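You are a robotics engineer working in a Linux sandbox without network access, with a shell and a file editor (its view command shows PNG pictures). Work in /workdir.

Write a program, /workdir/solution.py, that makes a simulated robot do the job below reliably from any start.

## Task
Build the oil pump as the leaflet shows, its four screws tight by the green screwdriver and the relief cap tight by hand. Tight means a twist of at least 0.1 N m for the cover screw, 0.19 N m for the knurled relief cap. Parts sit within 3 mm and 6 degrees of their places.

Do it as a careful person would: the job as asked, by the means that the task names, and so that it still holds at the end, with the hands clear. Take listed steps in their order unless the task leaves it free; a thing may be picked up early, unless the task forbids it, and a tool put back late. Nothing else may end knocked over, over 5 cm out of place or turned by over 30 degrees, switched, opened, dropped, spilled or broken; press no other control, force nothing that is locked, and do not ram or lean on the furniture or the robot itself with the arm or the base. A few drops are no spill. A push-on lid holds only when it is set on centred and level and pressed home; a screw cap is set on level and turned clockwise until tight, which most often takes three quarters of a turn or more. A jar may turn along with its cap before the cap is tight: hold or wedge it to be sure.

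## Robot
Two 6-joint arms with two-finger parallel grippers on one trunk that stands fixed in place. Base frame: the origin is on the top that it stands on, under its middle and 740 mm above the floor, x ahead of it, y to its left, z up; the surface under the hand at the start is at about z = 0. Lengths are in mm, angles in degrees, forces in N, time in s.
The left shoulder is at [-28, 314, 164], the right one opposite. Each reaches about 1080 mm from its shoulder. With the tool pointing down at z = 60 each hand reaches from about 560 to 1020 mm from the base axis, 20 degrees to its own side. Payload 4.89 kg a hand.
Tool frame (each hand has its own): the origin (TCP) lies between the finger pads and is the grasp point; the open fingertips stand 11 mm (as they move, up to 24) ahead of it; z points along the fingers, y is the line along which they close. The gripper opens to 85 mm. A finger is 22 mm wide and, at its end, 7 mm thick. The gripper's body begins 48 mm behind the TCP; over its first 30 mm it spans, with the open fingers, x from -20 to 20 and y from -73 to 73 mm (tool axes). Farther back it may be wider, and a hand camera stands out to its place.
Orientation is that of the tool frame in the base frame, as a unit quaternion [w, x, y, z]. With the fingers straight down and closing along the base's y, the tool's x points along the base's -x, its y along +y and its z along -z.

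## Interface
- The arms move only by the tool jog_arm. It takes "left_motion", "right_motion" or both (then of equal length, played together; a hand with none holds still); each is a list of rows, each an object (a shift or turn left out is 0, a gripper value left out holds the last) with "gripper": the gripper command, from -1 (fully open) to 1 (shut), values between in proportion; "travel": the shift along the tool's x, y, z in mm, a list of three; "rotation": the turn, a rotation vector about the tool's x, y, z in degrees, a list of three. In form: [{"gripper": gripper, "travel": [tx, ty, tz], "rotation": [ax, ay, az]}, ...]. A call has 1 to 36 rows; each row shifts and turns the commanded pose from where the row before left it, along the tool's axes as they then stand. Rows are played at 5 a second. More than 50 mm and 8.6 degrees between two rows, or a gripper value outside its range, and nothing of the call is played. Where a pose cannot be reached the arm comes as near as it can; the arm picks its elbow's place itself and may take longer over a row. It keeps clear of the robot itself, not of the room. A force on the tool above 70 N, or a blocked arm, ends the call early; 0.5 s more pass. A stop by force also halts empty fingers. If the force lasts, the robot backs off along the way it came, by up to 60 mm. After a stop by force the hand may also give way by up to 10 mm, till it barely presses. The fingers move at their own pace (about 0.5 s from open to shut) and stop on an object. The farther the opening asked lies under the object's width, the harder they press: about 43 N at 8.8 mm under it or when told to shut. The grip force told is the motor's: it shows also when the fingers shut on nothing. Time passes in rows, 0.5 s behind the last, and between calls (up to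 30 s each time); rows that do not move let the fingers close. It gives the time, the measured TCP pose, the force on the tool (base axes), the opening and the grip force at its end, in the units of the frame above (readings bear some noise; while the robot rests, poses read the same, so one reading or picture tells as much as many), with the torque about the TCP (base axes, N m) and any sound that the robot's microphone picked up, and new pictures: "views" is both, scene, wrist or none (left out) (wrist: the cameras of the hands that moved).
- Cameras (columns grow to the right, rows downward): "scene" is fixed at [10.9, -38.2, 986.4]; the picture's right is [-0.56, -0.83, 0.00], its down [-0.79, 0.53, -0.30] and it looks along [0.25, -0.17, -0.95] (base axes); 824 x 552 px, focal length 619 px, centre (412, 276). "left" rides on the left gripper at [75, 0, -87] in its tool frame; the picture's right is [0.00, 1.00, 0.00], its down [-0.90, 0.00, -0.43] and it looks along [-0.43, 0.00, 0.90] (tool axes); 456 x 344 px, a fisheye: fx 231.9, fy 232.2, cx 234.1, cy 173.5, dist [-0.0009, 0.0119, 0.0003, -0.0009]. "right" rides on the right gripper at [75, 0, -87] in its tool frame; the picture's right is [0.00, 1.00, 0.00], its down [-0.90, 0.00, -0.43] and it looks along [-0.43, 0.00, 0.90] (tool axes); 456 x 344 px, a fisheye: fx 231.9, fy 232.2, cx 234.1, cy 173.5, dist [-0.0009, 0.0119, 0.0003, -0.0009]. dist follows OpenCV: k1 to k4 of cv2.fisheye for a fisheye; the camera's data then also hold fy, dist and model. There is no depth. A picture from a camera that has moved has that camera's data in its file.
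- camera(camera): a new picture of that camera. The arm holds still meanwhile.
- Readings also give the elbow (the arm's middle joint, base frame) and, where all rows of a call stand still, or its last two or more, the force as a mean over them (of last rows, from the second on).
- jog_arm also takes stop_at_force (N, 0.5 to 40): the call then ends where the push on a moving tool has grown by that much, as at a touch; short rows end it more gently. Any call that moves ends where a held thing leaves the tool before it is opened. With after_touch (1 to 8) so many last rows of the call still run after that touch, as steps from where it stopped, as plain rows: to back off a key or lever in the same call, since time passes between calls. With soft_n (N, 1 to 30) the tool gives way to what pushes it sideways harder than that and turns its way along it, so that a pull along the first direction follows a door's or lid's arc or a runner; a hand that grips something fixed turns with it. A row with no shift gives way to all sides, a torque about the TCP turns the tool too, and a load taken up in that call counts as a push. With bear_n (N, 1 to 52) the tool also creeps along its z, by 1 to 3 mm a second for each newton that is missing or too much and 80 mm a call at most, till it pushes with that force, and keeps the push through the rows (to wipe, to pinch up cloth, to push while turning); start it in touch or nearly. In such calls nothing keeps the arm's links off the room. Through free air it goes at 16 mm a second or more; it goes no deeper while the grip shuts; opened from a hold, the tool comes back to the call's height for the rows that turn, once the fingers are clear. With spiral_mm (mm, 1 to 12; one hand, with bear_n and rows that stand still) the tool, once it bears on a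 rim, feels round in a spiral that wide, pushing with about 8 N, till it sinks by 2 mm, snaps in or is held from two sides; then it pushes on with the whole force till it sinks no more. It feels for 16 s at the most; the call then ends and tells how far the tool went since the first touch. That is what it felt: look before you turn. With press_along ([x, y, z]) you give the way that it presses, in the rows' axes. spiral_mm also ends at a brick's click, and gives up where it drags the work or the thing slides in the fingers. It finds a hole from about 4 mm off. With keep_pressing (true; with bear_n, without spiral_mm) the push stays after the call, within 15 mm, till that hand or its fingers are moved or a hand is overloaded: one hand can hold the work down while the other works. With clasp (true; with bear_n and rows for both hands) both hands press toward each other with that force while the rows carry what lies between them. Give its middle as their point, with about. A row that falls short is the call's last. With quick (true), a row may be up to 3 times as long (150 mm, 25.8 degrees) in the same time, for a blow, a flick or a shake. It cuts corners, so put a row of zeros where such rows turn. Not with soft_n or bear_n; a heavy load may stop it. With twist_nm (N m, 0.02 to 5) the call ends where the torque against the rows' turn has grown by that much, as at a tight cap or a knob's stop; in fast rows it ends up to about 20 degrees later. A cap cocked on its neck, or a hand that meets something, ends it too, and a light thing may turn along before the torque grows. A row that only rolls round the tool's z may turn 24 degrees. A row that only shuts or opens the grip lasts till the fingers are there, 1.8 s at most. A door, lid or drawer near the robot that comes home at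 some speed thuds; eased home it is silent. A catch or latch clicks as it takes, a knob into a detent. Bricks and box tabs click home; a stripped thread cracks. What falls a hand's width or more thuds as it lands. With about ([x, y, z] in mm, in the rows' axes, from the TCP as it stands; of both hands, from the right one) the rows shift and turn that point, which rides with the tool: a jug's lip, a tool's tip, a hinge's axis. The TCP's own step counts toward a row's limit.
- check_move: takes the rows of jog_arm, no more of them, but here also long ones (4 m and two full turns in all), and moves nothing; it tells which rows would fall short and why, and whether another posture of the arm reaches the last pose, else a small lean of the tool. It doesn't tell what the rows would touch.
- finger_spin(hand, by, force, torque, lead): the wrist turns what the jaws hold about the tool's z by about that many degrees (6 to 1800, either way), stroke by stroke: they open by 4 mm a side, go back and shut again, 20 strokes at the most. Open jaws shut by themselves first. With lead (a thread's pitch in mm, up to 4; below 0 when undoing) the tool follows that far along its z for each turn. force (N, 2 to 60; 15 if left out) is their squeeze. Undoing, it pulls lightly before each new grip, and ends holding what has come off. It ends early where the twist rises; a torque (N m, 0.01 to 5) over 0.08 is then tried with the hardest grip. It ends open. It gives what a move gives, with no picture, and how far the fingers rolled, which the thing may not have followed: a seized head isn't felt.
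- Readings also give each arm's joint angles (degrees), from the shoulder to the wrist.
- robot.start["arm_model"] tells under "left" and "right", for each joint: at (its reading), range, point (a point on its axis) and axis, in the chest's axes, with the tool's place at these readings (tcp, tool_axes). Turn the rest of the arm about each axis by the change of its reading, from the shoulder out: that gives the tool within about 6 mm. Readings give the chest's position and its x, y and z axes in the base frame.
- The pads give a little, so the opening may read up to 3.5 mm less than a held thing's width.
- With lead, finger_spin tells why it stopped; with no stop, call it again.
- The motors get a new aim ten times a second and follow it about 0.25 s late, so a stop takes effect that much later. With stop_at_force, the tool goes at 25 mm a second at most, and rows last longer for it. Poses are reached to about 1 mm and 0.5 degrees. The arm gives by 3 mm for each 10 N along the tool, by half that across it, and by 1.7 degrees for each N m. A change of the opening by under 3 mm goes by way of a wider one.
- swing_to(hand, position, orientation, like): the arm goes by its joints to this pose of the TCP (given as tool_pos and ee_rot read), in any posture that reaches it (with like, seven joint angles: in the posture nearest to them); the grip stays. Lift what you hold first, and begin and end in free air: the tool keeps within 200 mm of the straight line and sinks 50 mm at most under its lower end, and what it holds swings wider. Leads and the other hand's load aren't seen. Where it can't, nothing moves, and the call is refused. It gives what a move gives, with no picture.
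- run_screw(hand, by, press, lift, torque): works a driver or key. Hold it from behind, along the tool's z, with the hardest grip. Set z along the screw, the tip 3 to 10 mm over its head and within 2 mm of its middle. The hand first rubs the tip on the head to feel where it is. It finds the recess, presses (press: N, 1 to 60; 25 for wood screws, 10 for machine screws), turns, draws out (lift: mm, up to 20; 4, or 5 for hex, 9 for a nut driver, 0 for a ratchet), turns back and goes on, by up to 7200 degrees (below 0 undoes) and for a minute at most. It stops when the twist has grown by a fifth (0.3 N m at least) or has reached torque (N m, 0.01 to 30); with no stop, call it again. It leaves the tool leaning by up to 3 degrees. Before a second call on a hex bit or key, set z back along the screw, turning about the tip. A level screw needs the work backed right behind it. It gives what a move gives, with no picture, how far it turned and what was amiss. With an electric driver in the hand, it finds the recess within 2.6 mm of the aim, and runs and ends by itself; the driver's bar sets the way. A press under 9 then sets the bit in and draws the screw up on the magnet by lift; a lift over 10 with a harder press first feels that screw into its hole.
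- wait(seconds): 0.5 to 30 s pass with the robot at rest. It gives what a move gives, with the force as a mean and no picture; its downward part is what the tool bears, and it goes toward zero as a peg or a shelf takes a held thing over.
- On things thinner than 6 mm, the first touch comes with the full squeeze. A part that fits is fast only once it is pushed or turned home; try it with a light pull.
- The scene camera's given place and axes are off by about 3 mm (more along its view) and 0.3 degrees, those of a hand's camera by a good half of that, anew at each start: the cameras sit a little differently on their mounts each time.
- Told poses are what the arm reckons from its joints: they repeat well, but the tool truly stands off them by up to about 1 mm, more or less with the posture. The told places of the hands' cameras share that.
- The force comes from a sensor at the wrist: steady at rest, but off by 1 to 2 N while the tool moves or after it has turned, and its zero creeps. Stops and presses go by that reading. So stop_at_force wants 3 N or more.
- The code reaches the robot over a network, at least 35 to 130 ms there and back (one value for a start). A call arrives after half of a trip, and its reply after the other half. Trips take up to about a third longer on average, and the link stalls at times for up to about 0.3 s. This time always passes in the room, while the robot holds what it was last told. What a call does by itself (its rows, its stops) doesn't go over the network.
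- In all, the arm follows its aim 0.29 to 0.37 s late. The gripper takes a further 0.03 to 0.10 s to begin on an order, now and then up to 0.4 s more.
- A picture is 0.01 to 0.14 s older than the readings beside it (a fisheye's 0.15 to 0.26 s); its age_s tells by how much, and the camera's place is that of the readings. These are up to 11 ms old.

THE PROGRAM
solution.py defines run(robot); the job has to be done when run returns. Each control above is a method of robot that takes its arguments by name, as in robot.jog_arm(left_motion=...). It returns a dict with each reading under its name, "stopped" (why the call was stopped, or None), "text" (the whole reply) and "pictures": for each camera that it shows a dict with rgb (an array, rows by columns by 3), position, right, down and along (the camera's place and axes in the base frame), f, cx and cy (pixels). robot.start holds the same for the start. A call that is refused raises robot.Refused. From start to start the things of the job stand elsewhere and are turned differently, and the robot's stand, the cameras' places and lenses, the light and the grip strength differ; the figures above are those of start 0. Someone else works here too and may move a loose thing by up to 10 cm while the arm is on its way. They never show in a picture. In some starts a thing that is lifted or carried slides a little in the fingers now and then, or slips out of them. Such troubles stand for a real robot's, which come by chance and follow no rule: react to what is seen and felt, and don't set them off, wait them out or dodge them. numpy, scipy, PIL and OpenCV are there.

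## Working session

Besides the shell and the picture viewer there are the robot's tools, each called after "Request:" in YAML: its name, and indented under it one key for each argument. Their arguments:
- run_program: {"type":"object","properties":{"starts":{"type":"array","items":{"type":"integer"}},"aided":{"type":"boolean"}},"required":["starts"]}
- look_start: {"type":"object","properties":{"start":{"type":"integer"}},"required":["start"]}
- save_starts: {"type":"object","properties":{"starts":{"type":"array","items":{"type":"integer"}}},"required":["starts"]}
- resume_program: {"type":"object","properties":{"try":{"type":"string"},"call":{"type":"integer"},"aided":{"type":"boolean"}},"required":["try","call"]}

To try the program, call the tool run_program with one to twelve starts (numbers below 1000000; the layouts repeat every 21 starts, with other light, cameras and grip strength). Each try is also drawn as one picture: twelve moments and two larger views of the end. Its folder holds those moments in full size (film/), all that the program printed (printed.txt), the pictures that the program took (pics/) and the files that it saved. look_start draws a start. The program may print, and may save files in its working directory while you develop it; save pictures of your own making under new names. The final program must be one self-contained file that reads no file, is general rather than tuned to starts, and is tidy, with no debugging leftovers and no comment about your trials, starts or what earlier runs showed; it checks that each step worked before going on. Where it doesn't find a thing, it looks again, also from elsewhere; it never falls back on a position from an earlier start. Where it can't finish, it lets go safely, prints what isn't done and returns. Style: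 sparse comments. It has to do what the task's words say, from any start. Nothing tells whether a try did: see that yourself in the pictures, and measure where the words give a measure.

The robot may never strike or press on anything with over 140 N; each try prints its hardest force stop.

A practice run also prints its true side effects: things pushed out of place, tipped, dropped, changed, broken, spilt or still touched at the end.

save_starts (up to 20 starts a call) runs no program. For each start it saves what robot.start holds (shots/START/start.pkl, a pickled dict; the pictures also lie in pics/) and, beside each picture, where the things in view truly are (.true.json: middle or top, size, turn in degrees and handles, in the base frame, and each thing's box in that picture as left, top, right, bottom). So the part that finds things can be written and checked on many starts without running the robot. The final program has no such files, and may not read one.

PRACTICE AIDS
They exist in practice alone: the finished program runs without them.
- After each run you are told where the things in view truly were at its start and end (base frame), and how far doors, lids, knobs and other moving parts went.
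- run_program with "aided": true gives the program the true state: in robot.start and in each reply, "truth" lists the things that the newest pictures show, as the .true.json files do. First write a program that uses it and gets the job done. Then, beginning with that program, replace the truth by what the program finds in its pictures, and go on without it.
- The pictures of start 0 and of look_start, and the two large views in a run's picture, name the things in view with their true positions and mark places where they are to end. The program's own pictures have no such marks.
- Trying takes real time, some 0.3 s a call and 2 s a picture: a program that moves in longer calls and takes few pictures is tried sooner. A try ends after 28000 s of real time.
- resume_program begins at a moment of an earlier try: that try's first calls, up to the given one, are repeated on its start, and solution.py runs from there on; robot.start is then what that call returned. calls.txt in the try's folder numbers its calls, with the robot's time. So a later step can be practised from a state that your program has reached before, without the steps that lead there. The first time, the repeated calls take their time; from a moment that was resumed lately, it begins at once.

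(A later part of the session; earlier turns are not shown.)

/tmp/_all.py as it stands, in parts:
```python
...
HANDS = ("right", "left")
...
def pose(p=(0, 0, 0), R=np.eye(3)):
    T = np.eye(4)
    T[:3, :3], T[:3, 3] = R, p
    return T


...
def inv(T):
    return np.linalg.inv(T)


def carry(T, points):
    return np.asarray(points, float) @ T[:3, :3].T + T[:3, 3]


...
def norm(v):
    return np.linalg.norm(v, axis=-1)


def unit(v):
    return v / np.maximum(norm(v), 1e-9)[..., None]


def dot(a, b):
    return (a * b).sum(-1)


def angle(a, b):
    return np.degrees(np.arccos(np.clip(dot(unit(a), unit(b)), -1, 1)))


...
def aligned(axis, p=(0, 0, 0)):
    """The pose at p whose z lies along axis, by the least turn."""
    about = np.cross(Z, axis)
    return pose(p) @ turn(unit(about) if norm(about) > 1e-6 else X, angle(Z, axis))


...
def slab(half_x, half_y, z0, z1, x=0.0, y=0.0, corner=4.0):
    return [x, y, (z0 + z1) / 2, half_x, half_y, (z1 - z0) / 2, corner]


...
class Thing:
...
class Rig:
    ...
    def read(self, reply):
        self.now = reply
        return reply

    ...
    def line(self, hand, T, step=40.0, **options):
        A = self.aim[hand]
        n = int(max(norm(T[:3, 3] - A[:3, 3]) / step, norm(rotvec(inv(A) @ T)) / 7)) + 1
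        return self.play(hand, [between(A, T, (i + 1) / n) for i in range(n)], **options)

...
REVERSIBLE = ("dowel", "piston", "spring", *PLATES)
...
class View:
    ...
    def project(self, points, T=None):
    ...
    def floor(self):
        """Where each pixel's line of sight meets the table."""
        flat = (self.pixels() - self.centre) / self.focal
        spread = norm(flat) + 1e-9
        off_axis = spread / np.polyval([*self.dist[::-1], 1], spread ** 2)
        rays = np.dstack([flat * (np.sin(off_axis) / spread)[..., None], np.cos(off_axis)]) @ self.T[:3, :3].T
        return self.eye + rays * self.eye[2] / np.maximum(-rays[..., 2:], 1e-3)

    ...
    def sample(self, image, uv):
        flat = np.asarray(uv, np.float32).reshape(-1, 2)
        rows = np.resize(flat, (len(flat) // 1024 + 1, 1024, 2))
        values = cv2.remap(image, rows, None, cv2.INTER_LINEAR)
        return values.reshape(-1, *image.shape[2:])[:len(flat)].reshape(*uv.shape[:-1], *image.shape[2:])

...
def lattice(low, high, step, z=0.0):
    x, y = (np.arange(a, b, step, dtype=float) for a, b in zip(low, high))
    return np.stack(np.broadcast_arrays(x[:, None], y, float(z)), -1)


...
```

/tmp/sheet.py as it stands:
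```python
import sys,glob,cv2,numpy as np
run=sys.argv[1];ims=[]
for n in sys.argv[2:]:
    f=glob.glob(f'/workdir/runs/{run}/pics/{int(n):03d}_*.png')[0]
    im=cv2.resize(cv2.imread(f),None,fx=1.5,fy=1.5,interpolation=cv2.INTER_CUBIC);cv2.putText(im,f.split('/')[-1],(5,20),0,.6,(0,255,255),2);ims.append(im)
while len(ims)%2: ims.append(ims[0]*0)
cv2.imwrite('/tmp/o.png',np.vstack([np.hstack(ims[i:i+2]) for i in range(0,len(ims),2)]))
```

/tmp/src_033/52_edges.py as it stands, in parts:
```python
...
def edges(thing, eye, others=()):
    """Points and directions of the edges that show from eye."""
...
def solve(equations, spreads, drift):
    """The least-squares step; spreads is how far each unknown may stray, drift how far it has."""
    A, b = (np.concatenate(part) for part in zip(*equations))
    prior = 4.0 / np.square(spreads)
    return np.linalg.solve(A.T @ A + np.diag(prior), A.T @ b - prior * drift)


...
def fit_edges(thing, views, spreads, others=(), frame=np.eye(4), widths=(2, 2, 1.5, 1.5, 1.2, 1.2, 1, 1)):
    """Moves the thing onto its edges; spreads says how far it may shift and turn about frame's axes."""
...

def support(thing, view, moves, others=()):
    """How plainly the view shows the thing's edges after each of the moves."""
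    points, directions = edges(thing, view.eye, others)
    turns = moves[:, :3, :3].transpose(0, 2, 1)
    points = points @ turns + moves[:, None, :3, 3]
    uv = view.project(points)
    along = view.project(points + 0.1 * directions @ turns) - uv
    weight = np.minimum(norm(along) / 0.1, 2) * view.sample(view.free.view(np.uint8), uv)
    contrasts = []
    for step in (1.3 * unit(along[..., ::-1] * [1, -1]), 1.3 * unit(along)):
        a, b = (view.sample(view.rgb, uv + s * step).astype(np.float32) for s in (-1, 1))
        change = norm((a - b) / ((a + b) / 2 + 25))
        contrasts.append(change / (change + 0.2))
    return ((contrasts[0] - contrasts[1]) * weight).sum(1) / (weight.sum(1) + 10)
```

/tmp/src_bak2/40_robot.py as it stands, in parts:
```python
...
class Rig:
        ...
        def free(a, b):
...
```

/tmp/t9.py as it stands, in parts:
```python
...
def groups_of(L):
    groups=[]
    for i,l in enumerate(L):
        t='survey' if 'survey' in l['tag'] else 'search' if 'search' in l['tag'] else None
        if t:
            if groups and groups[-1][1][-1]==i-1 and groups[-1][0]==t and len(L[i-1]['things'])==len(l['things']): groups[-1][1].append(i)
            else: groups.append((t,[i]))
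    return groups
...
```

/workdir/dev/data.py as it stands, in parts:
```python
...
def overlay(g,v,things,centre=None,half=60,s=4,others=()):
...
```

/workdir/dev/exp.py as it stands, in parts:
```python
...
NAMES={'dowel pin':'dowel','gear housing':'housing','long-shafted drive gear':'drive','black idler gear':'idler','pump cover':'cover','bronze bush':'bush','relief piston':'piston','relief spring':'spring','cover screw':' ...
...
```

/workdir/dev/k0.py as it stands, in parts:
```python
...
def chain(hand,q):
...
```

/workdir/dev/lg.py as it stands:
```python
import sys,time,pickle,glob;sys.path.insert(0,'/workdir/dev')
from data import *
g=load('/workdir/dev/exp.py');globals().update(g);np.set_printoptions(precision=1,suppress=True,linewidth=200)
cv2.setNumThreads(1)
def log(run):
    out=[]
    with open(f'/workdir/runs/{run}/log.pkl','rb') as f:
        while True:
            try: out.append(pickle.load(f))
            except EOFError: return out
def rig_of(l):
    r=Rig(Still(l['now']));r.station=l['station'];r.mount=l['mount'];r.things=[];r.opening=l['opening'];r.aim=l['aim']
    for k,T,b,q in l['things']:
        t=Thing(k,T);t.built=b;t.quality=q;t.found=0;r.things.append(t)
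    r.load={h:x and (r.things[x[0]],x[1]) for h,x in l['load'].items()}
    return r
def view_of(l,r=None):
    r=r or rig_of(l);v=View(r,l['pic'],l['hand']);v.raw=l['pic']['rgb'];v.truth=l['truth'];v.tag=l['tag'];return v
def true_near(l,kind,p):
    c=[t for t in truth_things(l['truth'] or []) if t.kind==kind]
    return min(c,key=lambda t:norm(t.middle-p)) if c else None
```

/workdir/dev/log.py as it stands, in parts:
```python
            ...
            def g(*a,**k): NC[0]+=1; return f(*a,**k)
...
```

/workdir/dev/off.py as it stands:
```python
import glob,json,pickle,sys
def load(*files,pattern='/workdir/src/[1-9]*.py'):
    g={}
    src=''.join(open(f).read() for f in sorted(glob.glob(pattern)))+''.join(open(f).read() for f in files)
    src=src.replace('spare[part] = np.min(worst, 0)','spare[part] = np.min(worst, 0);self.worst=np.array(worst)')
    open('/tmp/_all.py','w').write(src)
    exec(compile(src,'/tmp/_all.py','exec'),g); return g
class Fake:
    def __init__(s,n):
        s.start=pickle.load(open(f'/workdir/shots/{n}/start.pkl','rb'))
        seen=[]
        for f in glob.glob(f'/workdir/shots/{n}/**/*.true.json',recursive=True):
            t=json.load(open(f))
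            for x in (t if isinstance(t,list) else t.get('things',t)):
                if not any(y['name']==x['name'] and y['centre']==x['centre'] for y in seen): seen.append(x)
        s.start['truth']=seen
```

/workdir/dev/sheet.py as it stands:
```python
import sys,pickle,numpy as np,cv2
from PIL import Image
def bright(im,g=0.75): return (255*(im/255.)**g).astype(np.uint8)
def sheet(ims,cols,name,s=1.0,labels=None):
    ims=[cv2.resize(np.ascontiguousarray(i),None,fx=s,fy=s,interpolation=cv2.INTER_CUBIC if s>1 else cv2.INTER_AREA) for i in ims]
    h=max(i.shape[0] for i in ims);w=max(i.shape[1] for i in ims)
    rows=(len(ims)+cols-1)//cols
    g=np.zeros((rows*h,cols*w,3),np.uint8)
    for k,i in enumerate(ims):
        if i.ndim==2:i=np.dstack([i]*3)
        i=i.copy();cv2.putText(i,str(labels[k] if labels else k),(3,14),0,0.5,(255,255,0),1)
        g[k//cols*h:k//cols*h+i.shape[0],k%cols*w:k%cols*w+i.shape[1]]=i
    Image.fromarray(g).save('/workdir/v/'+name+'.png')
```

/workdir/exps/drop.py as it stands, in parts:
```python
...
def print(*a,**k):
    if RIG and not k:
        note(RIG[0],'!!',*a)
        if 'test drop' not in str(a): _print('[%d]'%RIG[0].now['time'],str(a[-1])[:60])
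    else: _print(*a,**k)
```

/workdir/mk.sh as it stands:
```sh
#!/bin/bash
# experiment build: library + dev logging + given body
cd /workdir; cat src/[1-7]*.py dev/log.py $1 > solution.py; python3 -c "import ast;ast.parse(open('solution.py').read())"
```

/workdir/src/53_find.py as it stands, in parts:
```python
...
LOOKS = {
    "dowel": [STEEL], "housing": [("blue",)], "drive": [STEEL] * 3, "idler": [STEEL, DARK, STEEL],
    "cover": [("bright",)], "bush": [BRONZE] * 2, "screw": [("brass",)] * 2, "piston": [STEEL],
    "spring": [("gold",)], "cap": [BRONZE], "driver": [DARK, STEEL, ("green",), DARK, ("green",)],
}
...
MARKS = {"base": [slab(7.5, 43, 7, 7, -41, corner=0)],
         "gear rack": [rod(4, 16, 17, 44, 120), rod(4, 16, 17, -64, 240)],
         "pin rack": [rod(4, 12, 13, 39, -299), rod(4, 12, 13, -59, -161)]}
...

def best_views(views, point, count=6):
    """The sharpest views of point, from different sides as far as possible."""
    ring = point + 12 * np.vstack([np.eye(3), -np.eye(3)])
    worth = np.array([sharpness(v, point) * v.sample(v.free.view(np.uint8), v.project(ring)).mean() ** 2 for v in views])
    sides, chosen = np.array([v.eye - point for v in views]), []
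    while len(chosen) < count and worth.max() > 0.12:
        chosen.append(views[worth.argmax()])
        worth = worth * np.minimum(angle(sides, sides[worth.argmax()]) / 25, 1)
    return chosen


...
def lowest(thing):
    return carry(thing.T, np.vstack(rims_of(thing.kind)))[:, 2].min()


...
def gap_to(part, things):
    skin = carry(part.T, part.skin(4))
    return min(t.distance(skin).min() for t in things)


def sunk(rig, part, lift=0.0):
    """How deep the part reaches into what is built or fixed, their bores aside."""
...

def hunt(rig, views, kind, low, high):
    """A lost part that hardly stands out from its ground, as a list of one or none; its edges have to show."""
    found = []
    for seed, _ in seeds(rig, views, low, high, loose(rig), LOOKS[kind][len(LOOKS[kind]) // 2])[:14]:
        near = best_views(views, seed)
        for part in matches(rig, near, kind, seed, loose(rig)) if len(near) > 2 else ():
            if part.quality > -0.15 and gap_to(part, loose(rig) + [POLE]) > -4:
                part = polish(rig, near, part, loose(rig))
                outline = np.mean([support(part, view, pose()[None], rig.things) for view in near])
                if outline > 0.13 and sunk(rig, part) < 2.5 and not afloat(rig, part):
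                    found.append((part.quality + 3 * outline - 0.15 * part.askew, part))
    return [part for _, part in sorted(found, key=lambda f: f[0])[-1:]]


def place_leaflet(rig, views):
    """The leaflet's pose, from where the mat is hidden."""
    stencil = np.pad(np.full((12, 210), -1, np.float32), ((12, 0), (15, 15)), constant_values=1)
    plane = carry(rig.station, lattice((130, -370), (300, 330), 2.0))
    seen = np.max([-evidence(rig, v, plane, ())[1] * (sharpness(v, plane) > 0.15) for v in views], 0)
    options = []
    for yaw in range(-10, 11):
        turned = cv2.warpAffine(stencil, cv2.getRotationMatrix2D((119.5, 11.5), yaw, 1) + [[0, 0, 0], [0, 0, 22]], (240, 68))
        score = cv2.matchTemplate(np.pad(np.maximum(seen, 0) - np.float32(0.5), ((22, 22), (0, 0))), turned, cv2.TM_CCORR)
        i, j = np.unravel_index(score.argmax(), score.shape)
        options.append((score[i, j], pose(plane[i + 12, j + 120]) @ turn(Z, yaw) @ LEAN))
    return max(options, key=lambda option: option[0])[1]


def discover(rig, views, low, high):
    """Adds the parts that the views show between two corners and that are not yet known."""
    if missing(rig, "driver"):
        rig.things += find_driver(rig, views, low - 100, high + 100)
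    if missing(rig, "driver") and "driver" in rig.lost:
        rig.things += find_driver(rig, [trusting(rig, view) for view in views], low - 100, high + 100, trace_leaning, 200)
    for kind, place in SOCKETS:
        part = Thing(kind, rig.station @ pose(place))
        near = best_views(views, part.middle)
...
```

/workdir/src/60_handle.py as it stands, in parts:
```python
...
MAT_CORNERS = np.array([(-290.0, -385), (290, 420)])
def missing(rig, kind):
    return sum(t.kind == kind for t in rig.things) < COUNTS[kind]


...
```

```bash
cd /workdir && export OMP_NUM_THREADS=1 && nproc && grep -n "def truth_things" -A22 dev/exp.py dev/off.py dev/sheet.py | head -50; cat > /tmp/h1.py <<'E'
"""list misses and phantoms of the logged searches"""
import sys;sys.path.insert(0,'/workdir/dev');sys.path.insert(0,'/tmp')
from lg import *
from t9 import groups_of
run=sys.argv[1];L=log(run);seen=set();cases=[]
for t,sel in groups_of(L)[1:]:
    if sel[-1]+1>=len(L): continue
    r=rig_of(L[sel[-1]+1]);r0=rig_of(L[sel[-1]])
    tr={}
    for i in sel:
        for u in L[i]['truth'] or []:
            if u['name'] in NAMES:
                k=(NAMES[u['name']],tuple(np.round(np.array(u['centre'])/3).astype(int)));tr.setdefault(k,[u,0]);tr[k][1]+=norm(np.array(L[i]['pic']['position'])-u['centre'])<330
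    nxt=L[sel[-1]+1];
    for (kind,key),(u,n) in tr.items():
        c=np.array(u['centre'],float)
        held=[x[0] for x in r.load.values() if x]
        if n>=3 and not any(b.kind==kind and (norm(b.middle-c)<(9 if kind!='driver' else 25) or b in held or b.built and norm((b.middle-c)[:2])<3) for b in r.things) and missing(r0,kind) and (kind,key) not in seen:
            seen.add((kind,key));print(run,'MISS',t,sel[0],sel[-1]+1,kind,carry(inv(r.station),c),u['tilt'],n);cases.append((run,t,sel[0],sel[-1]+1,kind,c,u['tilt']))
pickle.dump(cases,open(f'/tmp/hard_{run}.pkl','wb'))
E
ls runs | grep 033 | xargs -P 4 -n 1 python3 /tmp/h1.py | sort -s -k1,1
```

```text
1
dev/exp.py:5:def truth_things(tr):
dev/exp.py-6-    out=[]
dev/exp.py-7-    for t in tr:
dev/exp.py-8-        if t['name'] not in NAMES: continue
dev/exp.py-9-        th=Thing(NAMES[t['name']],pose())
dev/exp.py-10-        if th.kind=='driver': R=turn(Z,t['yaw']+180)@turn(Y,90)
dev/exp.py-11-        elif th.kind in('housing','cover'): R=turn(Z,t['yaw']+90)
dev/exp.py-12-        else: R=turn(Z,t['yaw'])@turn(Y,t['tilt'])
dev/exp.py-13-        th.T=pose(t['centre'])@R@shift(z=-th.length/2); th.raw=t; out.append(th)
dev/exp.py-14-    return out
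dev/exp.py-15-def setup(robot,st=None):
dev/exp.py-16-    r=Rig(robot); th=truth_things(robot.start.get('truth',[]))
dev/exp.py-17-    if st is None:
dev/exp.py-18-        d=max((t for t in th if t.kind=='dowel'),key=lambda t:t.T[1,3]); st=d.T[:2,3]+[40,173]
dev/exp.py-19-    r.station=shift(*st)
dev/exp.py-20-    r.things+=th+[Thing(k,r.station) for k in('base','gear rack','pin rack','neighbour')]
dev/exp.py-21-    r.pics=[]
dev/exp.py-22-    return r
dev/exp.py-23-def pic(r,h,tag=''):
dev/exp.py-24-    o=r.robot.camera(camera=h);p=o['pictures'][h];p['tool']=r.tool(h) if h!='scene' else None;p['gap']=r.gap(h) if h!='scene' else 0;p['truth']=o.get('truth');p['tag']=tag;p['hand']=h
dev/exp.py-25-    p['q']={k:r.q(k) for k in HANDS};p['tools']={k:r.tool(k) for k in HANDS};p['gaps']={k:r.gap(k) for k in HANDS}
dev/exp.py-26-    r.pics.append(p);pickle.dump(r.pics,open('pics.pkl','wb'));return p
dev/exp.py-27-def say(r,h,tag=''):
033_start0 MISS search 59 65 dowel [  -6.3 -115.4   29.5] 0 6
033_start0 MISS search 291 294 screw [-20.1  42.6  47.5] 0 3
033_start10 MISS search 435 441 piston [ -1.  -91.7  33.6] 0 6
033_start12 MISS search 99 103 bush [ 45.1 355.4  28.4] 90 3
033_start12 MISS search 391 396 screw [-23.1 -73.6  19.3] 64 5
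033_start14 MISS search 294 297 bush [108.6  -5.8  10. ] 0 3
033_start18 MISS search 43 66 dowel [-30.7 -67.4  12.4] 90 5
033_start18 MISS survey 241 268 drive [372.2 282.8  19.4] 90 4
033_start19 MISS search 69 75 bush [-270.3  208.1   10.5] 180 3
033_start19 MISS survey 369 397 piston [-192.1 -218.     7.4] 90 8
033_start19 MISS search 399 404 spring [  0.1 -92.4  35.4] 0 5
033_start2 MISS search 41 46 dowel [  9.7 -28.6  32.1] 90 5
033_start41 MISS search 35 40 dowel [  0.8 -52.2  49. ] 0 5
033_start41 MISS search 53 56 screw [ 4.9 42.8 35. ] 20 3
033_start41 MISS search 59 62 screw [ 4.9 43.8 36. ] 19 3
033_start41 MISS search 65 68 screw [ 3.9 43.8 36. ] 19 3
033_start41 MISS search 85 88 screw [ 1.9 47.8 36. ] 15 3
033_start41 MISS search 174 177 screw [ 1.9 49.8 37. ] 24 3
033_start41 MISS search 236 239 screw [-9.1 35.9 62. ] 85 3
033_start41 MISS search 320 325 screw [-10.1  30.9  62. ] 85 4
033_start41 MISS search 388 397 screw [-8.1 22.9 62. ] 85 9
033_start47 MISS search 92 97 drive [-6.  19.2 56.9] 39 4
033_start47 MISS survey 250 280 screw [ 103.9 -357.8   19.8] 0 5
033_start47 MISS search 297 302 drive [-9.  23.2 56.9] 40 3
033_start47 MISS search 310 313 drive [-11.   23.2  51.9] 68 3
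033_start47 MISS search 386 389 drive [-13.    9.2  49.9] 74 3
033_start50 MISS search 44 50 idler [ 54.1 -73.1  26. ] 0 3
033_start50 MISS search 54 59 drive [-0.8 24.9 56. ] 45 5
033_start50 MISS search 244 248 idler [  0.2 -17.1  56. ] 34 4
033_start9 MISS search 50 56 drive [ 2.6 20.3 60.6] 18 6
033_start9 MISS search 330 335 drive [ 2.6 21.3 60.6] 23 5
033_start9 MISS search 343 346 drive [-5.4 28.3 54.6] 61 3
033_start9 MISS search 349 352 drive [-8.4 26.3 51.6] 75 3
033_start9 MISS search 361 370 screw [ -93.3 -118.8   20.6] 0 6
033_start9 MISS search 372 378 spring [ -0.3 -91.7  35.6] 0 6
```

```bash
cd /workdir && export OMP_NUM_THREADS=1 && cat > /tmp/h2.py <<'E'
"""replay hard cases"""
import sys;sys.path.insert(0,'/workdir/dev')
from lg import *
CASES={'d0':('0',59,65,'dowel',(-6.3,-115.4,29.5)),'d18':('18',43,66,'dowel',(-30.7,-67.4,12.4)),'d2':('2',41,46,'dowel',(9.7,-28.6,32.1)),
'd41':('41',35,40,'dowel',(.8,-52.2,49)),'s41':('41',53,56,'screw',(4.9,42.8,35)),'s41b':('41',388,397,'screw',(-8.1,22.9,62)),
'g47':('47',92,97,'drive',(-6,19.2,56.9)),'g50':('50',54,59,'drive',(-.8,24.9,56)),'g9':('9',50,56,'drive',(2.6,20.3,60.6)),'i50':('50',244,248,'idler',(.2,-17,56)),
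'p19':('19',369,397,'piston',(-192.1,-218,7.4)),'b19':('19',69,75,'bush',(-270.3,208.1,10.5)),'s12':('12',391,396,'screw',(-23.1,-73.6,19.3)),'b12':('12',99,103,'bush',(45.1,355.4,28.4)),
'g18':('18',241,268,'drive',(372,282,19))}
def case(name):
    run,a,b,kind,p=CASES[name];L=log('033_start'+run);ls=L[a:b];r=rig_of(ls[-1]);nxt=rig_of(L[b]);vs=[view_of(l) for l in ls]
    c=carry(r.station,p);r.load={h:None for h in HANDS};r.lost={kind:c}
    r.things=[t for t in nxt.things if t.built or t.kind not in LOOKS or t.kind=='driver' or norm((t.middle-c)[:2])>75 and (t.kind!=kind or t.quality>.3)]
    while not missing(r,kind): r.things.remove(min((t for t in r.things if t.kind==kind),key=lambda t:norm(t.middle-c)))
    return r,vs,kind,c,ls
def sheet(vs,things,c,half=45):
    near=best_views(vs,c);ims=[overlay(g,v,things,c,half=half,s=3) for v in near];return np.hstack(ims+[np.zeros((6*half,6*half,3),np.uint8)]*(6-len(ims)))
if __name__=='__main__':
    rows=[]
    for name in sys.argv[1:] or CASES:
        r,vs,kind,c,ls=case(name);old=list(r.things);t0=time.time();low,high=MAT_CORNERS+r.station[:2,3]
        discover(r,vs,np.maximum(c[:2]-70,low),np.minimum(c[:2]+70,high));new=[t for t in r.things if t not in old]
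        print(name,CASES[name][3:],len(vs),'%.0fs'%(time.time()-t0),[(t.kind,carry(inv(r.station),t.middle).round().tolist(),int(angle(t.axis,Z)),round(float(t.quality),2)) for t in new],flush=True)
        rows.append(sheet(vs,new,c))
    cv2.imwrite('/tmp/o.png',np.vstack(rows)[...,::-1])
E
python3 /tmp/h2.py d0 d18 d2 d41 p19 b19
```

```text
d0 ('dowel', (-6.3, -115.4, 29.5)) 6 10s []
d18 ('dowel', (-30.7, -67.4, 12.4)) 23 8s [('dowel', [-36.0, -78.0, 17.0], 84, 0.09)]
d2 ('dowel', (9.7, -28.6, 32.1)) 5 3s [('cap', [56.0, 4.0, 19.0], 0, 0.65)]
d41 ('dowel', (0.8, -52.2, 49)) 5 8s [('dowel', [0.0, -51.0, 48.0], 0, 0.11)]
p19 ('piston', (-192.1, -218, 7.4)) 28 2s []
b19 ('bush', (-270.3, 208.1, 10.5)) 6 1s []
```

View /tmp/o.png

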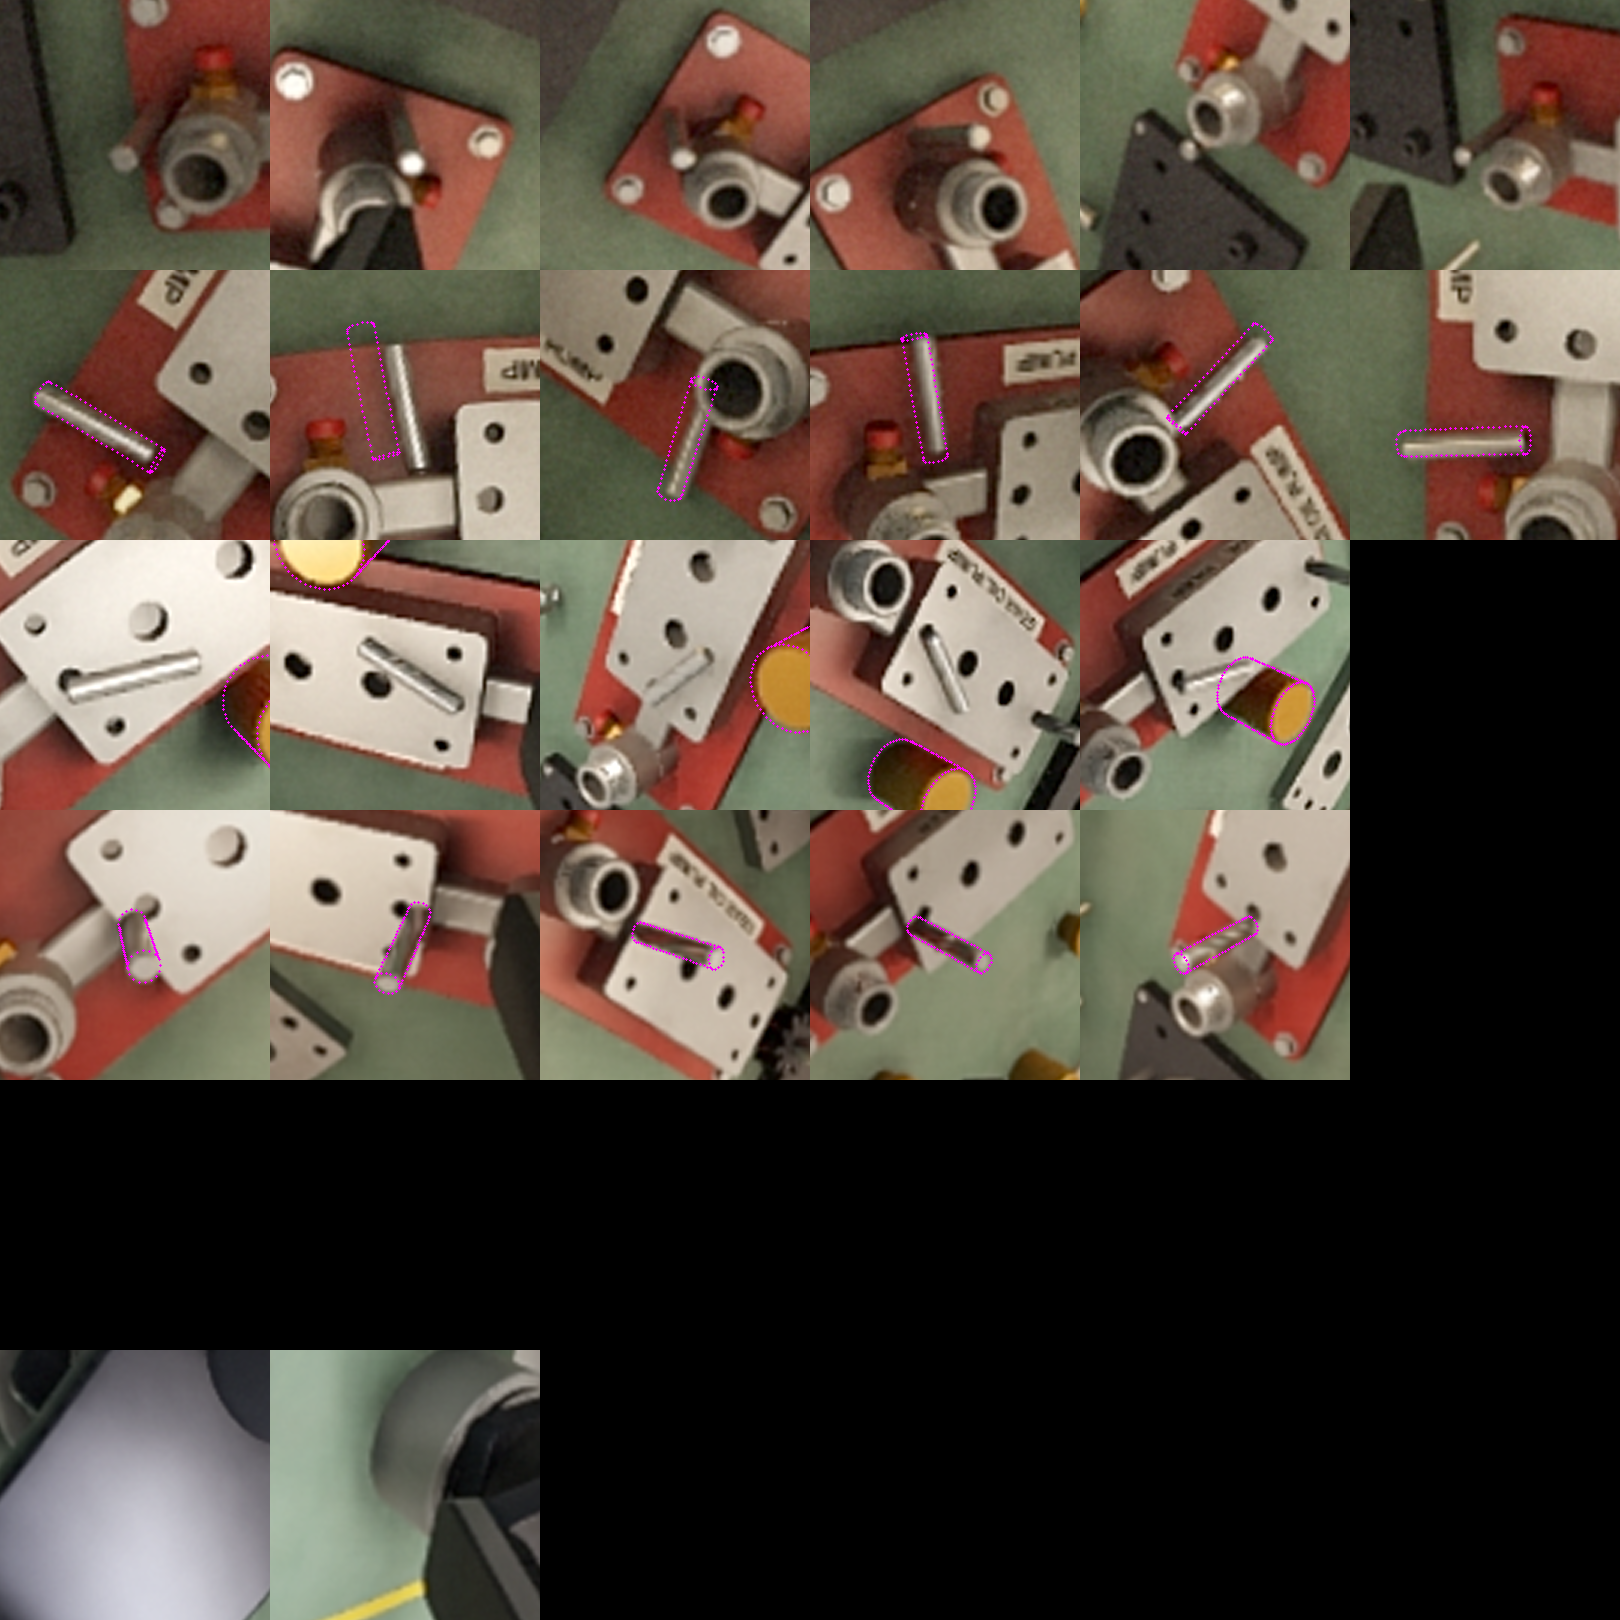

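```bash
cd /workdir && export OMP_NUM_THREADS=1 && python3 /tmp/h2.py g47 g50 g9 i50 s41b s12
```

```text
g47 ('drive', (-6, 19.2, 56.9)) 5 8s []
g50 ('drive', (-0.8, 24.9, 56)) 5 27s []
g9 ('drive', (2.6, 20.3, 60.6)) 6 17s []
i50 ('idler', (0.2, -17, 56)) 4 24s [('spring', [-65.0, -21.0, 13.0], 0, 0.54)]
s41b ('screw', (-8.1, 22.9, 62)) 9 34s []
s12 ('screw', (-23.1, -73.6, 19.3)) 5 6s []
```

View /tmp/o.png

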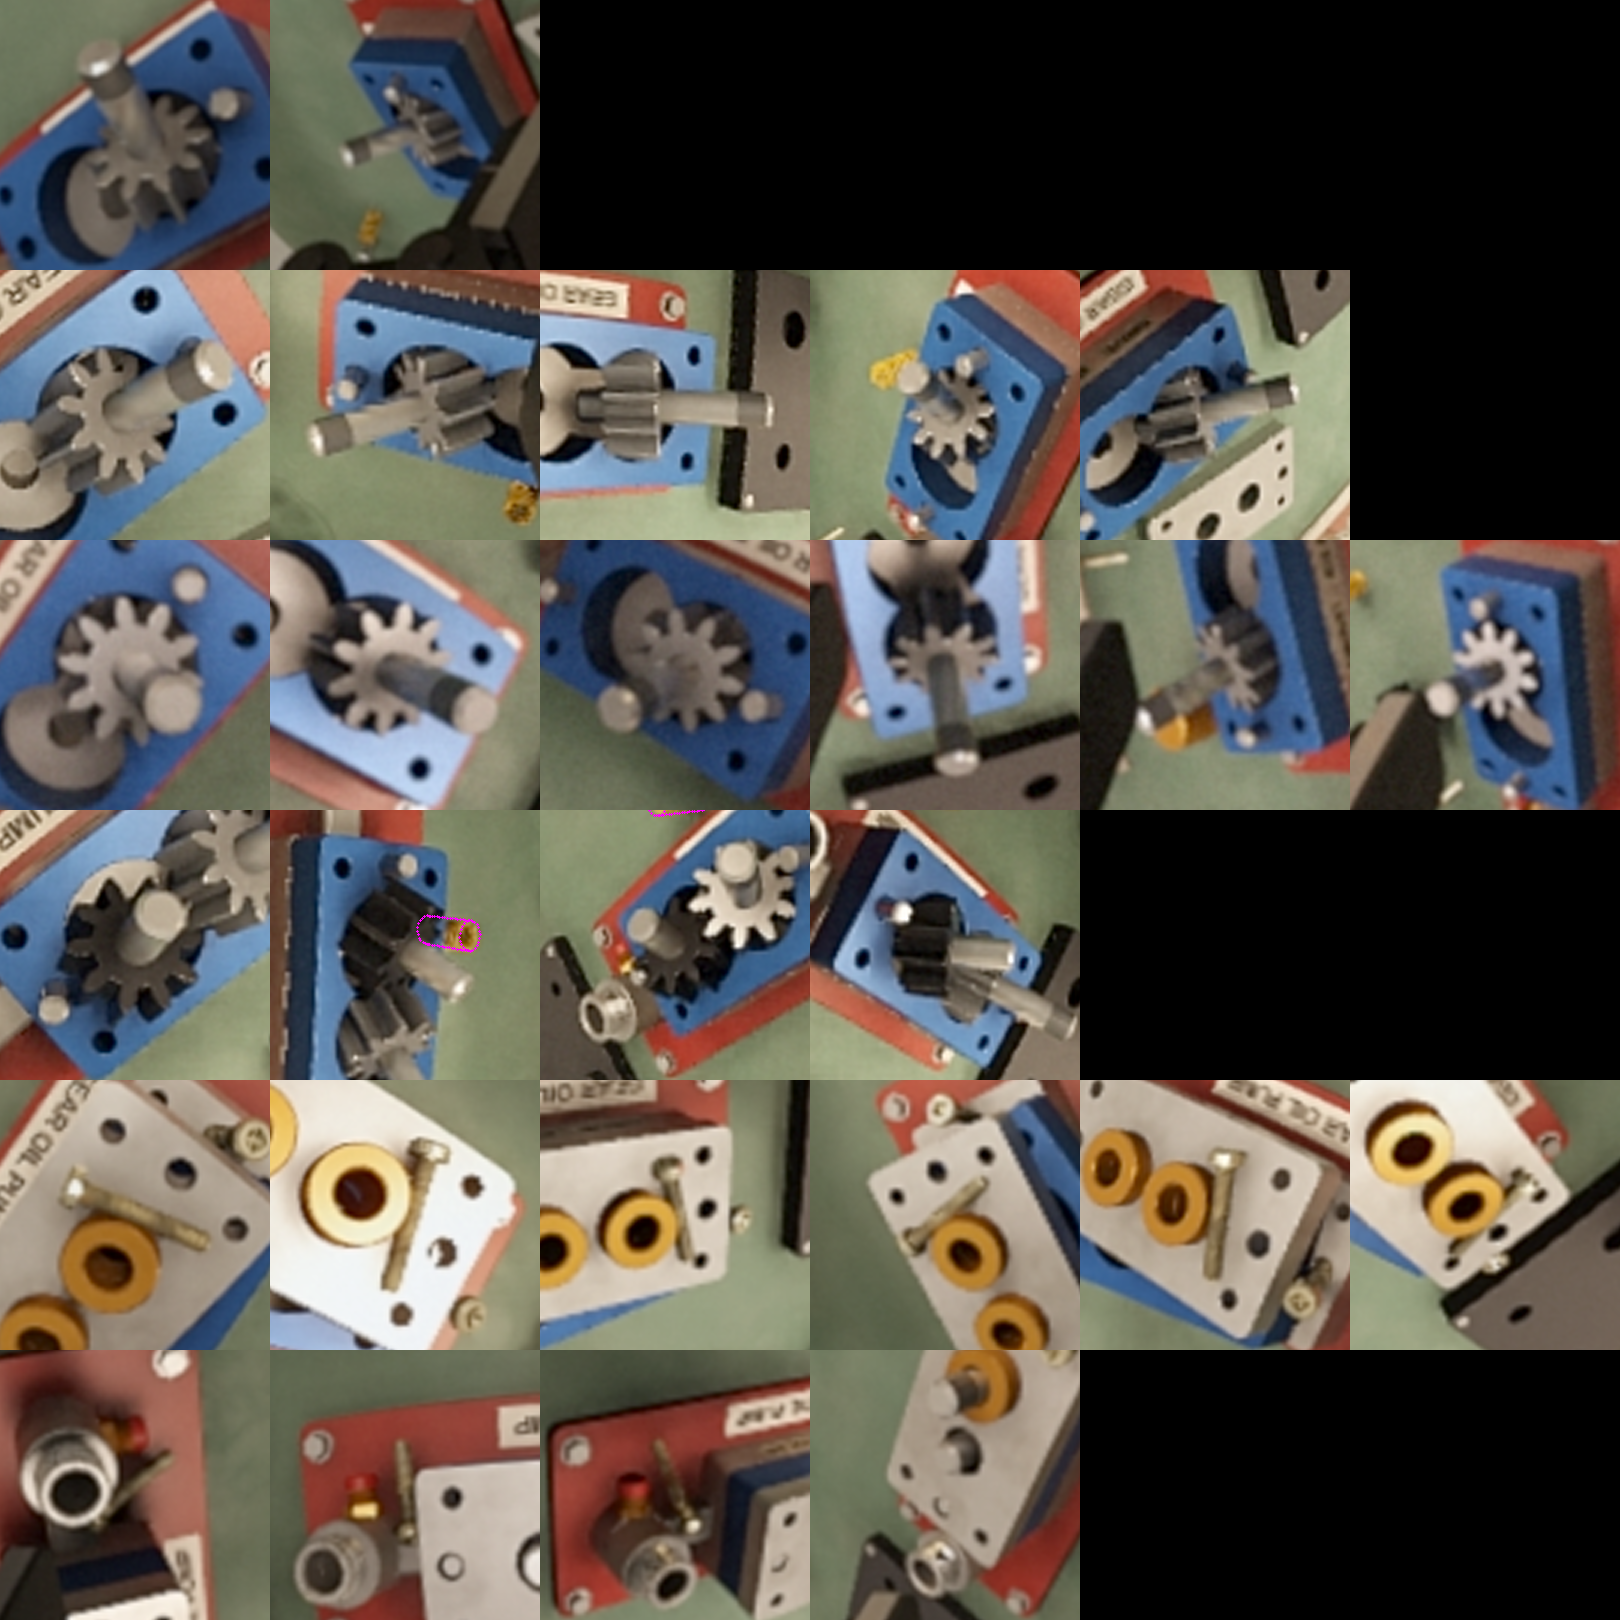

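```bash
cd /workdir && export OMP_NUM_THREADS=1 && python3 -c "
import cv2;print(cv2.__version__, cv2.createLineSegmentDetector())" && cp -r src /tmp/src_pre_lines && python3 - <<'E'
def sub(f,a,b):
    s=open(f).read();assert s.count(a)==1,(f,a,s.count(a));open(f,'w').write(s.replace(a,b))
F='src/53_find.py';E='src/52_edges.py'
s=open(E).read();i=s.index('def support(')
s=s[:i]+'''def contrast(view, points, directions):
    """Per edge point: how much more the picture changes across the edge than along it, and the point's weight."""
    uv = view.project(points)
    along = view.project(points + 0.1 * directions) - uv
    weight = np.minimum(norm(along) / 0.1, 2) * view.sample(view.free.view(np.uint8), uv)
    changes = []
    for step in (1.3 * unit(along[..., ::-1] * [1, -1]), 1.3 * unit(along)):
        a, b = (view.sample(view.rgb, uv + s * step).astype(np.float32) for s in (-1, 1))
        change = norm((a - b) / ((a + b) / 2 + 25))
        changes.append(change / (change + 0.2))
    return changes[0] - changes[1], weight


def support(thing, view, moves, others=()):
    """How plainly the view shows the thing's edges after each of the moves."""
    points, directions = edges(thing, view.eye, others)
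    turns = moves[:, :3, :3].transpose(0, 2, 1)
    plain, weight = contrast(view, points @ turns + moves[:, None, :3, 3], directions @ turns)
    return (plain * weight).sum(1) / (weight.sum(1) + 10)
'''
open(E,'w').write(s)
s=open(F).read();i=s.index('def hunt(');j=s.index('def place_leaflet(');k=s.index('def discover(')
open(F,'w').write((s[:i]+s[j:k]).rstrip()+'\n')
open('src/54_lines.py','w').write('''

# ---------------------------------------------------------------- finding fallen parts by their straight edges

def unexplained(rig, view):
    """The view with the edges of known things blanked out, and its other straight edges as pairs of sight lines."""
    view, known = copy.copy(view), np.zeros(view.shape, np.uint8)
    marks = [Thing("marks", rig.station, [*itertools.chain(*MARKS.values()), slab(300, 5, 0, 0, y=300, corner=0)])]
    for thing in (t for t in rig.things + marks if t.radius < 450):
        points, directions = edges(thing, view.eye, rig.things)
        dashes = points[:, None] + [[-1], [1]] * directions[:, None] * (0.6 + thing.radius / 70)
        dashes = dashes[angle(points - view.eye, view.T[:3, 2]) < 70]
        cv2.polylines(known, list(np.int32(view.project(dashes) * 16)), False, 1, 3, shift=4)
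    view.free = view.free & (known == 0)
    finder, lines = cv2.createLineSegmentDetector(scale=1, quant=1.2), [np.zeros((0, 2, 2))]
    for channel in (0, 1):
        found = finder.detect(np.uint8(16 * np.sqrt(view.rgb[..., channel], dtype=float)))[0]
        lines += [] if found is None else [found.reshape(-1, 2, 2)]
    lines = np.vstack(lines)
    bare = view.sample(view.free.view(np.uint8), np.linspace(lines[:, 0], lines[:, 1], 9)).mean(0)
    lines = lines[(bare > 0.5) & (np.abs(norm(lines[:, 0] - lines[:, 1]) - 40) < 32)]
    view.lines = unit(view.sample(np.float32(view.floor() - view.eye), lines))
    return view


def tangent_axes(views, radius, centre, reach):
    """Points on and directions of the rods near centre whose sides two views show as straight edges."""
    sides, points, axes = [], [np.zeros((0, 3))], [np.zeros((0, 3))]
    for view in views:
        rays = view.lines[norm(np.cross(view.lines.mean(1), centre - view.eye)) < 1.3 * reach]
        rays = np.vstack([rays, rays[:, ::-1]])
        sides.append((view.eye - centre, rays, unit(np.cross(rays[:, 0], rays[:, 1]))))
    for first, second in itertools.combinations(sides, 2):
        rows = np.nonzero(np.abs(first[2] @ second[2].T) < 0.975)
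        pair = [(eye, rays[i], normals[i]) for (eye, rays, normals), i in zip((first, second), rows)]
        normals = np.stack([n for _, _, n in pair], 1)
        axis = unit(np.cross(normals[:, 0], normals[:, 1]))
        offsets = np.stack([n @ eye + radius for eye, _, n in pair] + [0 * axis[:, 0]], 1)
        foot = np.linalg.solve(np.concatenate([normals, axis[:, None]], 1), offsets[..., None])[..., 0]
        spans = []
        for eye, rays, n in pair:
            across = np.cross(rays, n[:, None])
            spans.append(np.sort(dot(across, (eye - foot)[:, None]) / (dot(across, axis[:, None]) + 1e-9)))
        start, end = np.maximum(*spans)[:, 0], np.minimum(*spans)[:, 1]
        middle = foot + axis * (start + end)[:, None] / 2
        keep = (end - start > 4) & (np.abs(middle).max(1) < reach) & (middle[:, 2] + centre[2] > 0)
        points.append(middle[keep] + centre)
        axes.append(axis[keep])
    return np.vstack(points), np.vstack(axes)


def side_support(views, points, directions, feet, axes):
    """How plainly the views show turned parts at feet along axes, whose edges are given as seen from their x."""
    total = 0
    for view in views:
        side = unit(np.cross(axes, view.eye - feet))
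        frames = np.stack([np.cross(side, axes), side, axes], 1)
        plain, weight = contrast(view, feet[:, None] + points @ frames, directions @ frames)
        total = total + (plain * np.minimum(weight, 1)).mean(1)
    return total / len(views)


def rod_poses(views, kind, centre, reach):
    """Likely poses of a turned part near centre, as (support, pose), the best first."""
    model = Thing(kind, pose())
    _, _, z, radius, _, half, _ = max(model.solids, key=lambda solid: solid[5])
    points, axes = tangent_axes(views, radius, centre, reach)
    stretch = np.array([(0, y, z) for y in (-radius, radius) for z in range(-8, 9, 4)])
    best = np.argsort(-side_support(views, stretch, Z + 0 * stretch, points, axes))[:40]
    axes = np.array([axes[best], -axes[best]])[:2 - (kind in REVERSIBLE)]
    feet = points[best] - np.arange(z - half, z + half, 1.5)[:, None, None, None] * axes
    feet, axes = (np.broadcast_to(a, feet.shape).reshape(-1, 3) for a in (feet, axes))
    scores = side_support(views, *(e[::2] for e in edges(model, 500 * X + z * Z)), feet, axes)
    chosen = []
    for i in np.argsort(-scores)[:300]:
        if all(norm(feet[i] - feet[j]) + angle(axes[i], axes[j]) / 3 > 6 for j in chosen):
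            chosen.append(i)
    return [(scores[i], aligned(axes[i], feet[i])) for i in chosen[:6]]


def hunt(rig, views, kind, low, high):
    """A lost part whose colour does not tell it from its ground, as a list of one or none."""
    views, likely, found = [unexplained(rig, view) for view in views], [], []
    for centre in lattice(low + 35, high, 80, 35).reshape(-1, 3):
        near = best_views(views, centre, free=False)
        if len(near) > 2:
            likely += [(score, T, near) for score, T in rod_poses(near, kind, centre, 55) if score > 0.08]
    for _, T, near in sorted(likely, key=lambda option: -option[0])[:20]:
        part = Thing(kind, T)
        if DEBUG: part.first=_
        fit_edges(part, near, [2] * 6, rig.things)
        plain = np.mean([support(part, view, pose()[None], rig.things) for view in near])
        if DEBUG is not None: DEBUG.append((part,_,plain,sunk(rig,part),gap_to(part,rig.things),lowest(part),near))
    return []
DEBUG=[]


'''+s[k:])
sub(F,'''def best_views(views, point, count=6):''','''def best_views(views, point, count=6, free=True):''')
sub(F,'''mean() ** 2 for v in views])''','''mean() ** (2 if free else 0.5) for v in views])''')
E
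./mk.sh /dev/null; cat > /tmp/h3.py <<'E'
import sys;sys.path.insert(0,'/tmp')
from h2 import *
rows=[]
for name in sys.argv[1:]:
    r,vs,kind,c,ls=case(name);t0=time.time();low,high=MAT_CORNERS+r.station[:2,3];D=g['DEBUG'];D.clear()
    hunt(r,vs,kind,np.maximum(c[:2]-115,low),np.minimum(c[:2]+115,high))
    print(name,CASES[name][3:],len(vs),'%.0fs'%(time.time()-t0),'lines',[len(unexplained(r,v).lines) for v in vs[:4]])
    for p,first,plain,s,gap,lo,near in sorted(D,key=lambda d:-d[2])[:5]:
        print('    ',carry(inv(r.station),p.middle),int(angle(p.axis,Z)),'err %.1f first %.2f plain %.2f sunk %.1f gap %.1f low %.1f'%(norm(p.middle-c),first,plain,s,gap,lo),len(near))
    rows.append(sheet(vs,[d[0] for d in sorted(D,key=lambda d:-d[2])[:1]],c))
cv2.imwrite('/tmp/o.png',np.vstack(rows)[...,::-1])
E
python3 /tmp/h3.py d0 d2 d41 g47 g50 g9 i50 s41b s12
```

```text
4.12.0 < cv2.LineSegmentDetector 0x7fc0c2f5cc10>Traceback (most recent call last):
  File "/tmp/h3.py", line 6, in <module>
    hunt(r,vs,kind,np.maximum(c[:2]-115,low),np.minimum(c[:2]+115,high))
    ~~~~^^^^^^^^^^^^^^^^^^^^^^^^^^^^^^^^^^^^^^^^^^^^^^^^^^^^^^^^^^^^^^^^
  File "/tmp/_all.py", line 1450, in hunt
    likely += [(score, T, near) for score, T in rod_poses(near, kind, centre, 55) if score > 0.08]
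                                                ~~~~~~~~~^^^^^^^^^^^^^^^^^^^^^^^^
  File "/tmp/_all.py", line 1430, in rod_poses
    points, axes = tangent_axes(views, radius, centre, reach)
                   ~~~~~~~~~~~~^^^^^^^^^^^^^^^^^^^^^^^^^^^^^^
  File "/tmp/_all.py", line 1402, in tangent_axes
    foot = np.linalg.solve(np.concatenate([normals, axis[:, None]], 1), offsets[..., None])[..., 0]
           ~~~~~~~~~~~~~~~^^^^^^^^^^^^^^^^^^^^^^^^^^^^^^^^^^^^^^^^^^^^^^^^^^^^^^^^^^^^^^^^^
    r = gufunc(a, b, signature=signature)
    raise LinAlgError("Singular matrix")
numpy.linalg.LinAlgError: Singular matrix
```

```bash
cd /workdir && export OMP_NUM_THREADS=1 && python3 - <<'E'
def sub(f,a,b):
    s=open(f).read();assert s.count(a)==1,(f,a,s.count(a));open(f,'w').write(s.replace(a,b))
F='src/54_lines.py'
sub(F,'''    lines = lines[(bare > 0.5) & (np.abs(norm(lines[:, 0] - lines[:, 1]) - 40) < 32)]
    view.lines = unit(view.sample(np.float32(view.floor() - view.eye), lines))
''','''    rays = unit(view.sample(np.float32(unit(view.floor() - view.eye)), lines))
    view.lines = rays[(bare > 0.5) & (np.abs(angle(rays[:, 0], rays[:, 1]) - 11) < 9)]
''')
E
./mk.sh /dev/null; python3 /tmp/h3.py d0 d2 d41 g47 g50 g9 i50 s41b s12
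```

```text
d0 ('dowel', (-6.3, -115.4, 29.5)) 6 5s lines [143, 239, 212, 94]
     [  -6.  -114.2   26.7] 0 err 3.1 first 0.09 plain 0.17 sunk 0.9 gap -0.9 low 5.6 6
     [ 115.2 -157.5   23.1] 85 err 128.7 first 0.09 plain 0.13 sunk 0.0 gap 6.2 low 16.9 5
     [ 115.8 -165.1   51.5] 107 err 133.7 first 0.08 plain 0.10 sunk 0.0 gap 18.1 low 40.9 5
     [ 118.7 -172.2   45. ] 85 err 138.1 first 0.08 plain 0.10 sunk 0.0 gap 14.0 low 38.8 5
     [ 125.4 -163.9   25.5] 94 err 140.4 first 0.09 plain 0.10 sunk 0.0 gap -2.8 low 19.2 5
d2 ('dowel', (9.7, -28.6, 32.1)) 5 5s lines [330, 229, 186, 182]
     [  8.8 -30.1  30.2] 89 err 2.6 first 0.16 plain 0.25 sunk 1.8 gap -1.9 low 26.0 5
     [ 10.7 -28.3  25.3] 90 err 6.9 first 0.18 plain 0.18 sunk 6.8 gap -6.9 low 21.0 5
     [ 10.8 -27.8  25.2] 88 err 7.1 first 0.18 plain 0.18 sunk 7.0 gap -7.2 low 20.7 5
     [ -9.7 104.1  10.5] 95 err 135.9 first 0.10 plain 0.16 sunk 0.0 gap 5.9 low 4.6 4
     [ 20.1 105.2   7.7] 95 err 136.4 first 0.09 plain 0.15 sunk 0.0 gap 4.8 low 1.9 4
d41 ('dowel', (0.8, -52.2, 49)) 5 3s lines [281, 197, 144, 189]
     [  0.4 -51.4  48.2] 178 err 1.2 first 0.08 plain 0.24 sunk 0.4 gap -0.4 low 27.7 5
     [-41.9  13.5  19.8] 85 err 83.6 first 0.11 plain 0.17 sunk 0.0 gap 7.5 low 14.4 4
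     [-41.9  13.5  19.8] 85 err 83.6 first 0.09 plain 0.15 sunk 0.0 gap 7.5 low 14.4 5
     [-41.8  20.9  19.3] 85 err 89.6 first 0.09 plain 0.15 sunk 0.0 gap 7.0 low 13.9 4
     [-50.2   0.5  24.5] 94 err 77.3 first 0.09 plain 0.13 sunk 0.0 gap 11.9 low 18.8 4
g47 ('drive', (-6, 19.2, 56.9)) 5 2s lines [356, 387, 296, 388]
g50 ('drive', (-0.8, 24.9, 56)) 5 5s lines [249, 254, 158, 285]
g9 ('drive', (2.6, 20.3, 60.6)) 6 7s lines [222, 270, 220, 130]
i50 ('idler', (0.2, -17, 56)) 4 4s lines [295, 333, 150, 210]
s41b ('screw', (-8.1, 22.9, 62)) 9 10s lines [246, 112, 175, 271]
     [26.5  1.6 58.6] 88 err 40.8 first 0.10 plain 0.23 sunk 3.9 gap -3.9 low 53.7 6
     [26.5 25.1 58. ] 90 err 35.0 first 0.12 plain 0.21 sunk 3.0 gap -4.1 low 52.4 6
     [20.2 25.1 58.4] 90 err 28.6 first 0.12 plain 0.19 sunk 2.6 gap -5.1 low 52.8 6
     [26.6 18.9 57.8] 89 err 35.2 first 0.12 plain 0.18 sunk 4.0 gap -4.0 low 52.5 6
     [26.5 -0.6 58.2] 88 err 42.1 first 0.11 plain 0.17 sunk 3.8 gap -3.8 low 53.2 6
s12 ('screw', (-23.1, -73.6, 19.3)) 5 4s lines [121, 106, 124, 166]
```

```bash
cd /workdir && export OMP_NUM_THREADS=1 && cat > /tmp/h4.py <<'E'
import sys;sys.path.insert(0,'/tmp')
from h2 import *
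rows=[]
for name in sys.argv[1:]:
    r,vs,kind,c,ls=case(name);ims=[]
    for v in best_views(vs,c,4,False):
        u=unexplained(r,v);raw=v.raw;v.raw=np.where(u.free[...,None],raw,raw//2+np.uint8([0,0,60]));half=50;s=4
        im=overlay(g,v,[],c,half=half,s=s);x0=np.round(v.project(c))-half
        for a,b in (v.project(v.eye+u.lines)-x0+.5)*s: cv2.line(im,tuple(np.int32(a).tolist()),tuple(np.int32(b).tolist()),(255,255,0),1)
        ims.append(im)
    rows.append(np.hstack(ims+[ims[0]*0]*(4-len(ims))))
cv2.imwrite('/tmp/o.png',np.vstack(rows)[...,::-1])
E
python3 /tmp/h4.py d2 g50 g9 s12
```

```text
(no output)
```

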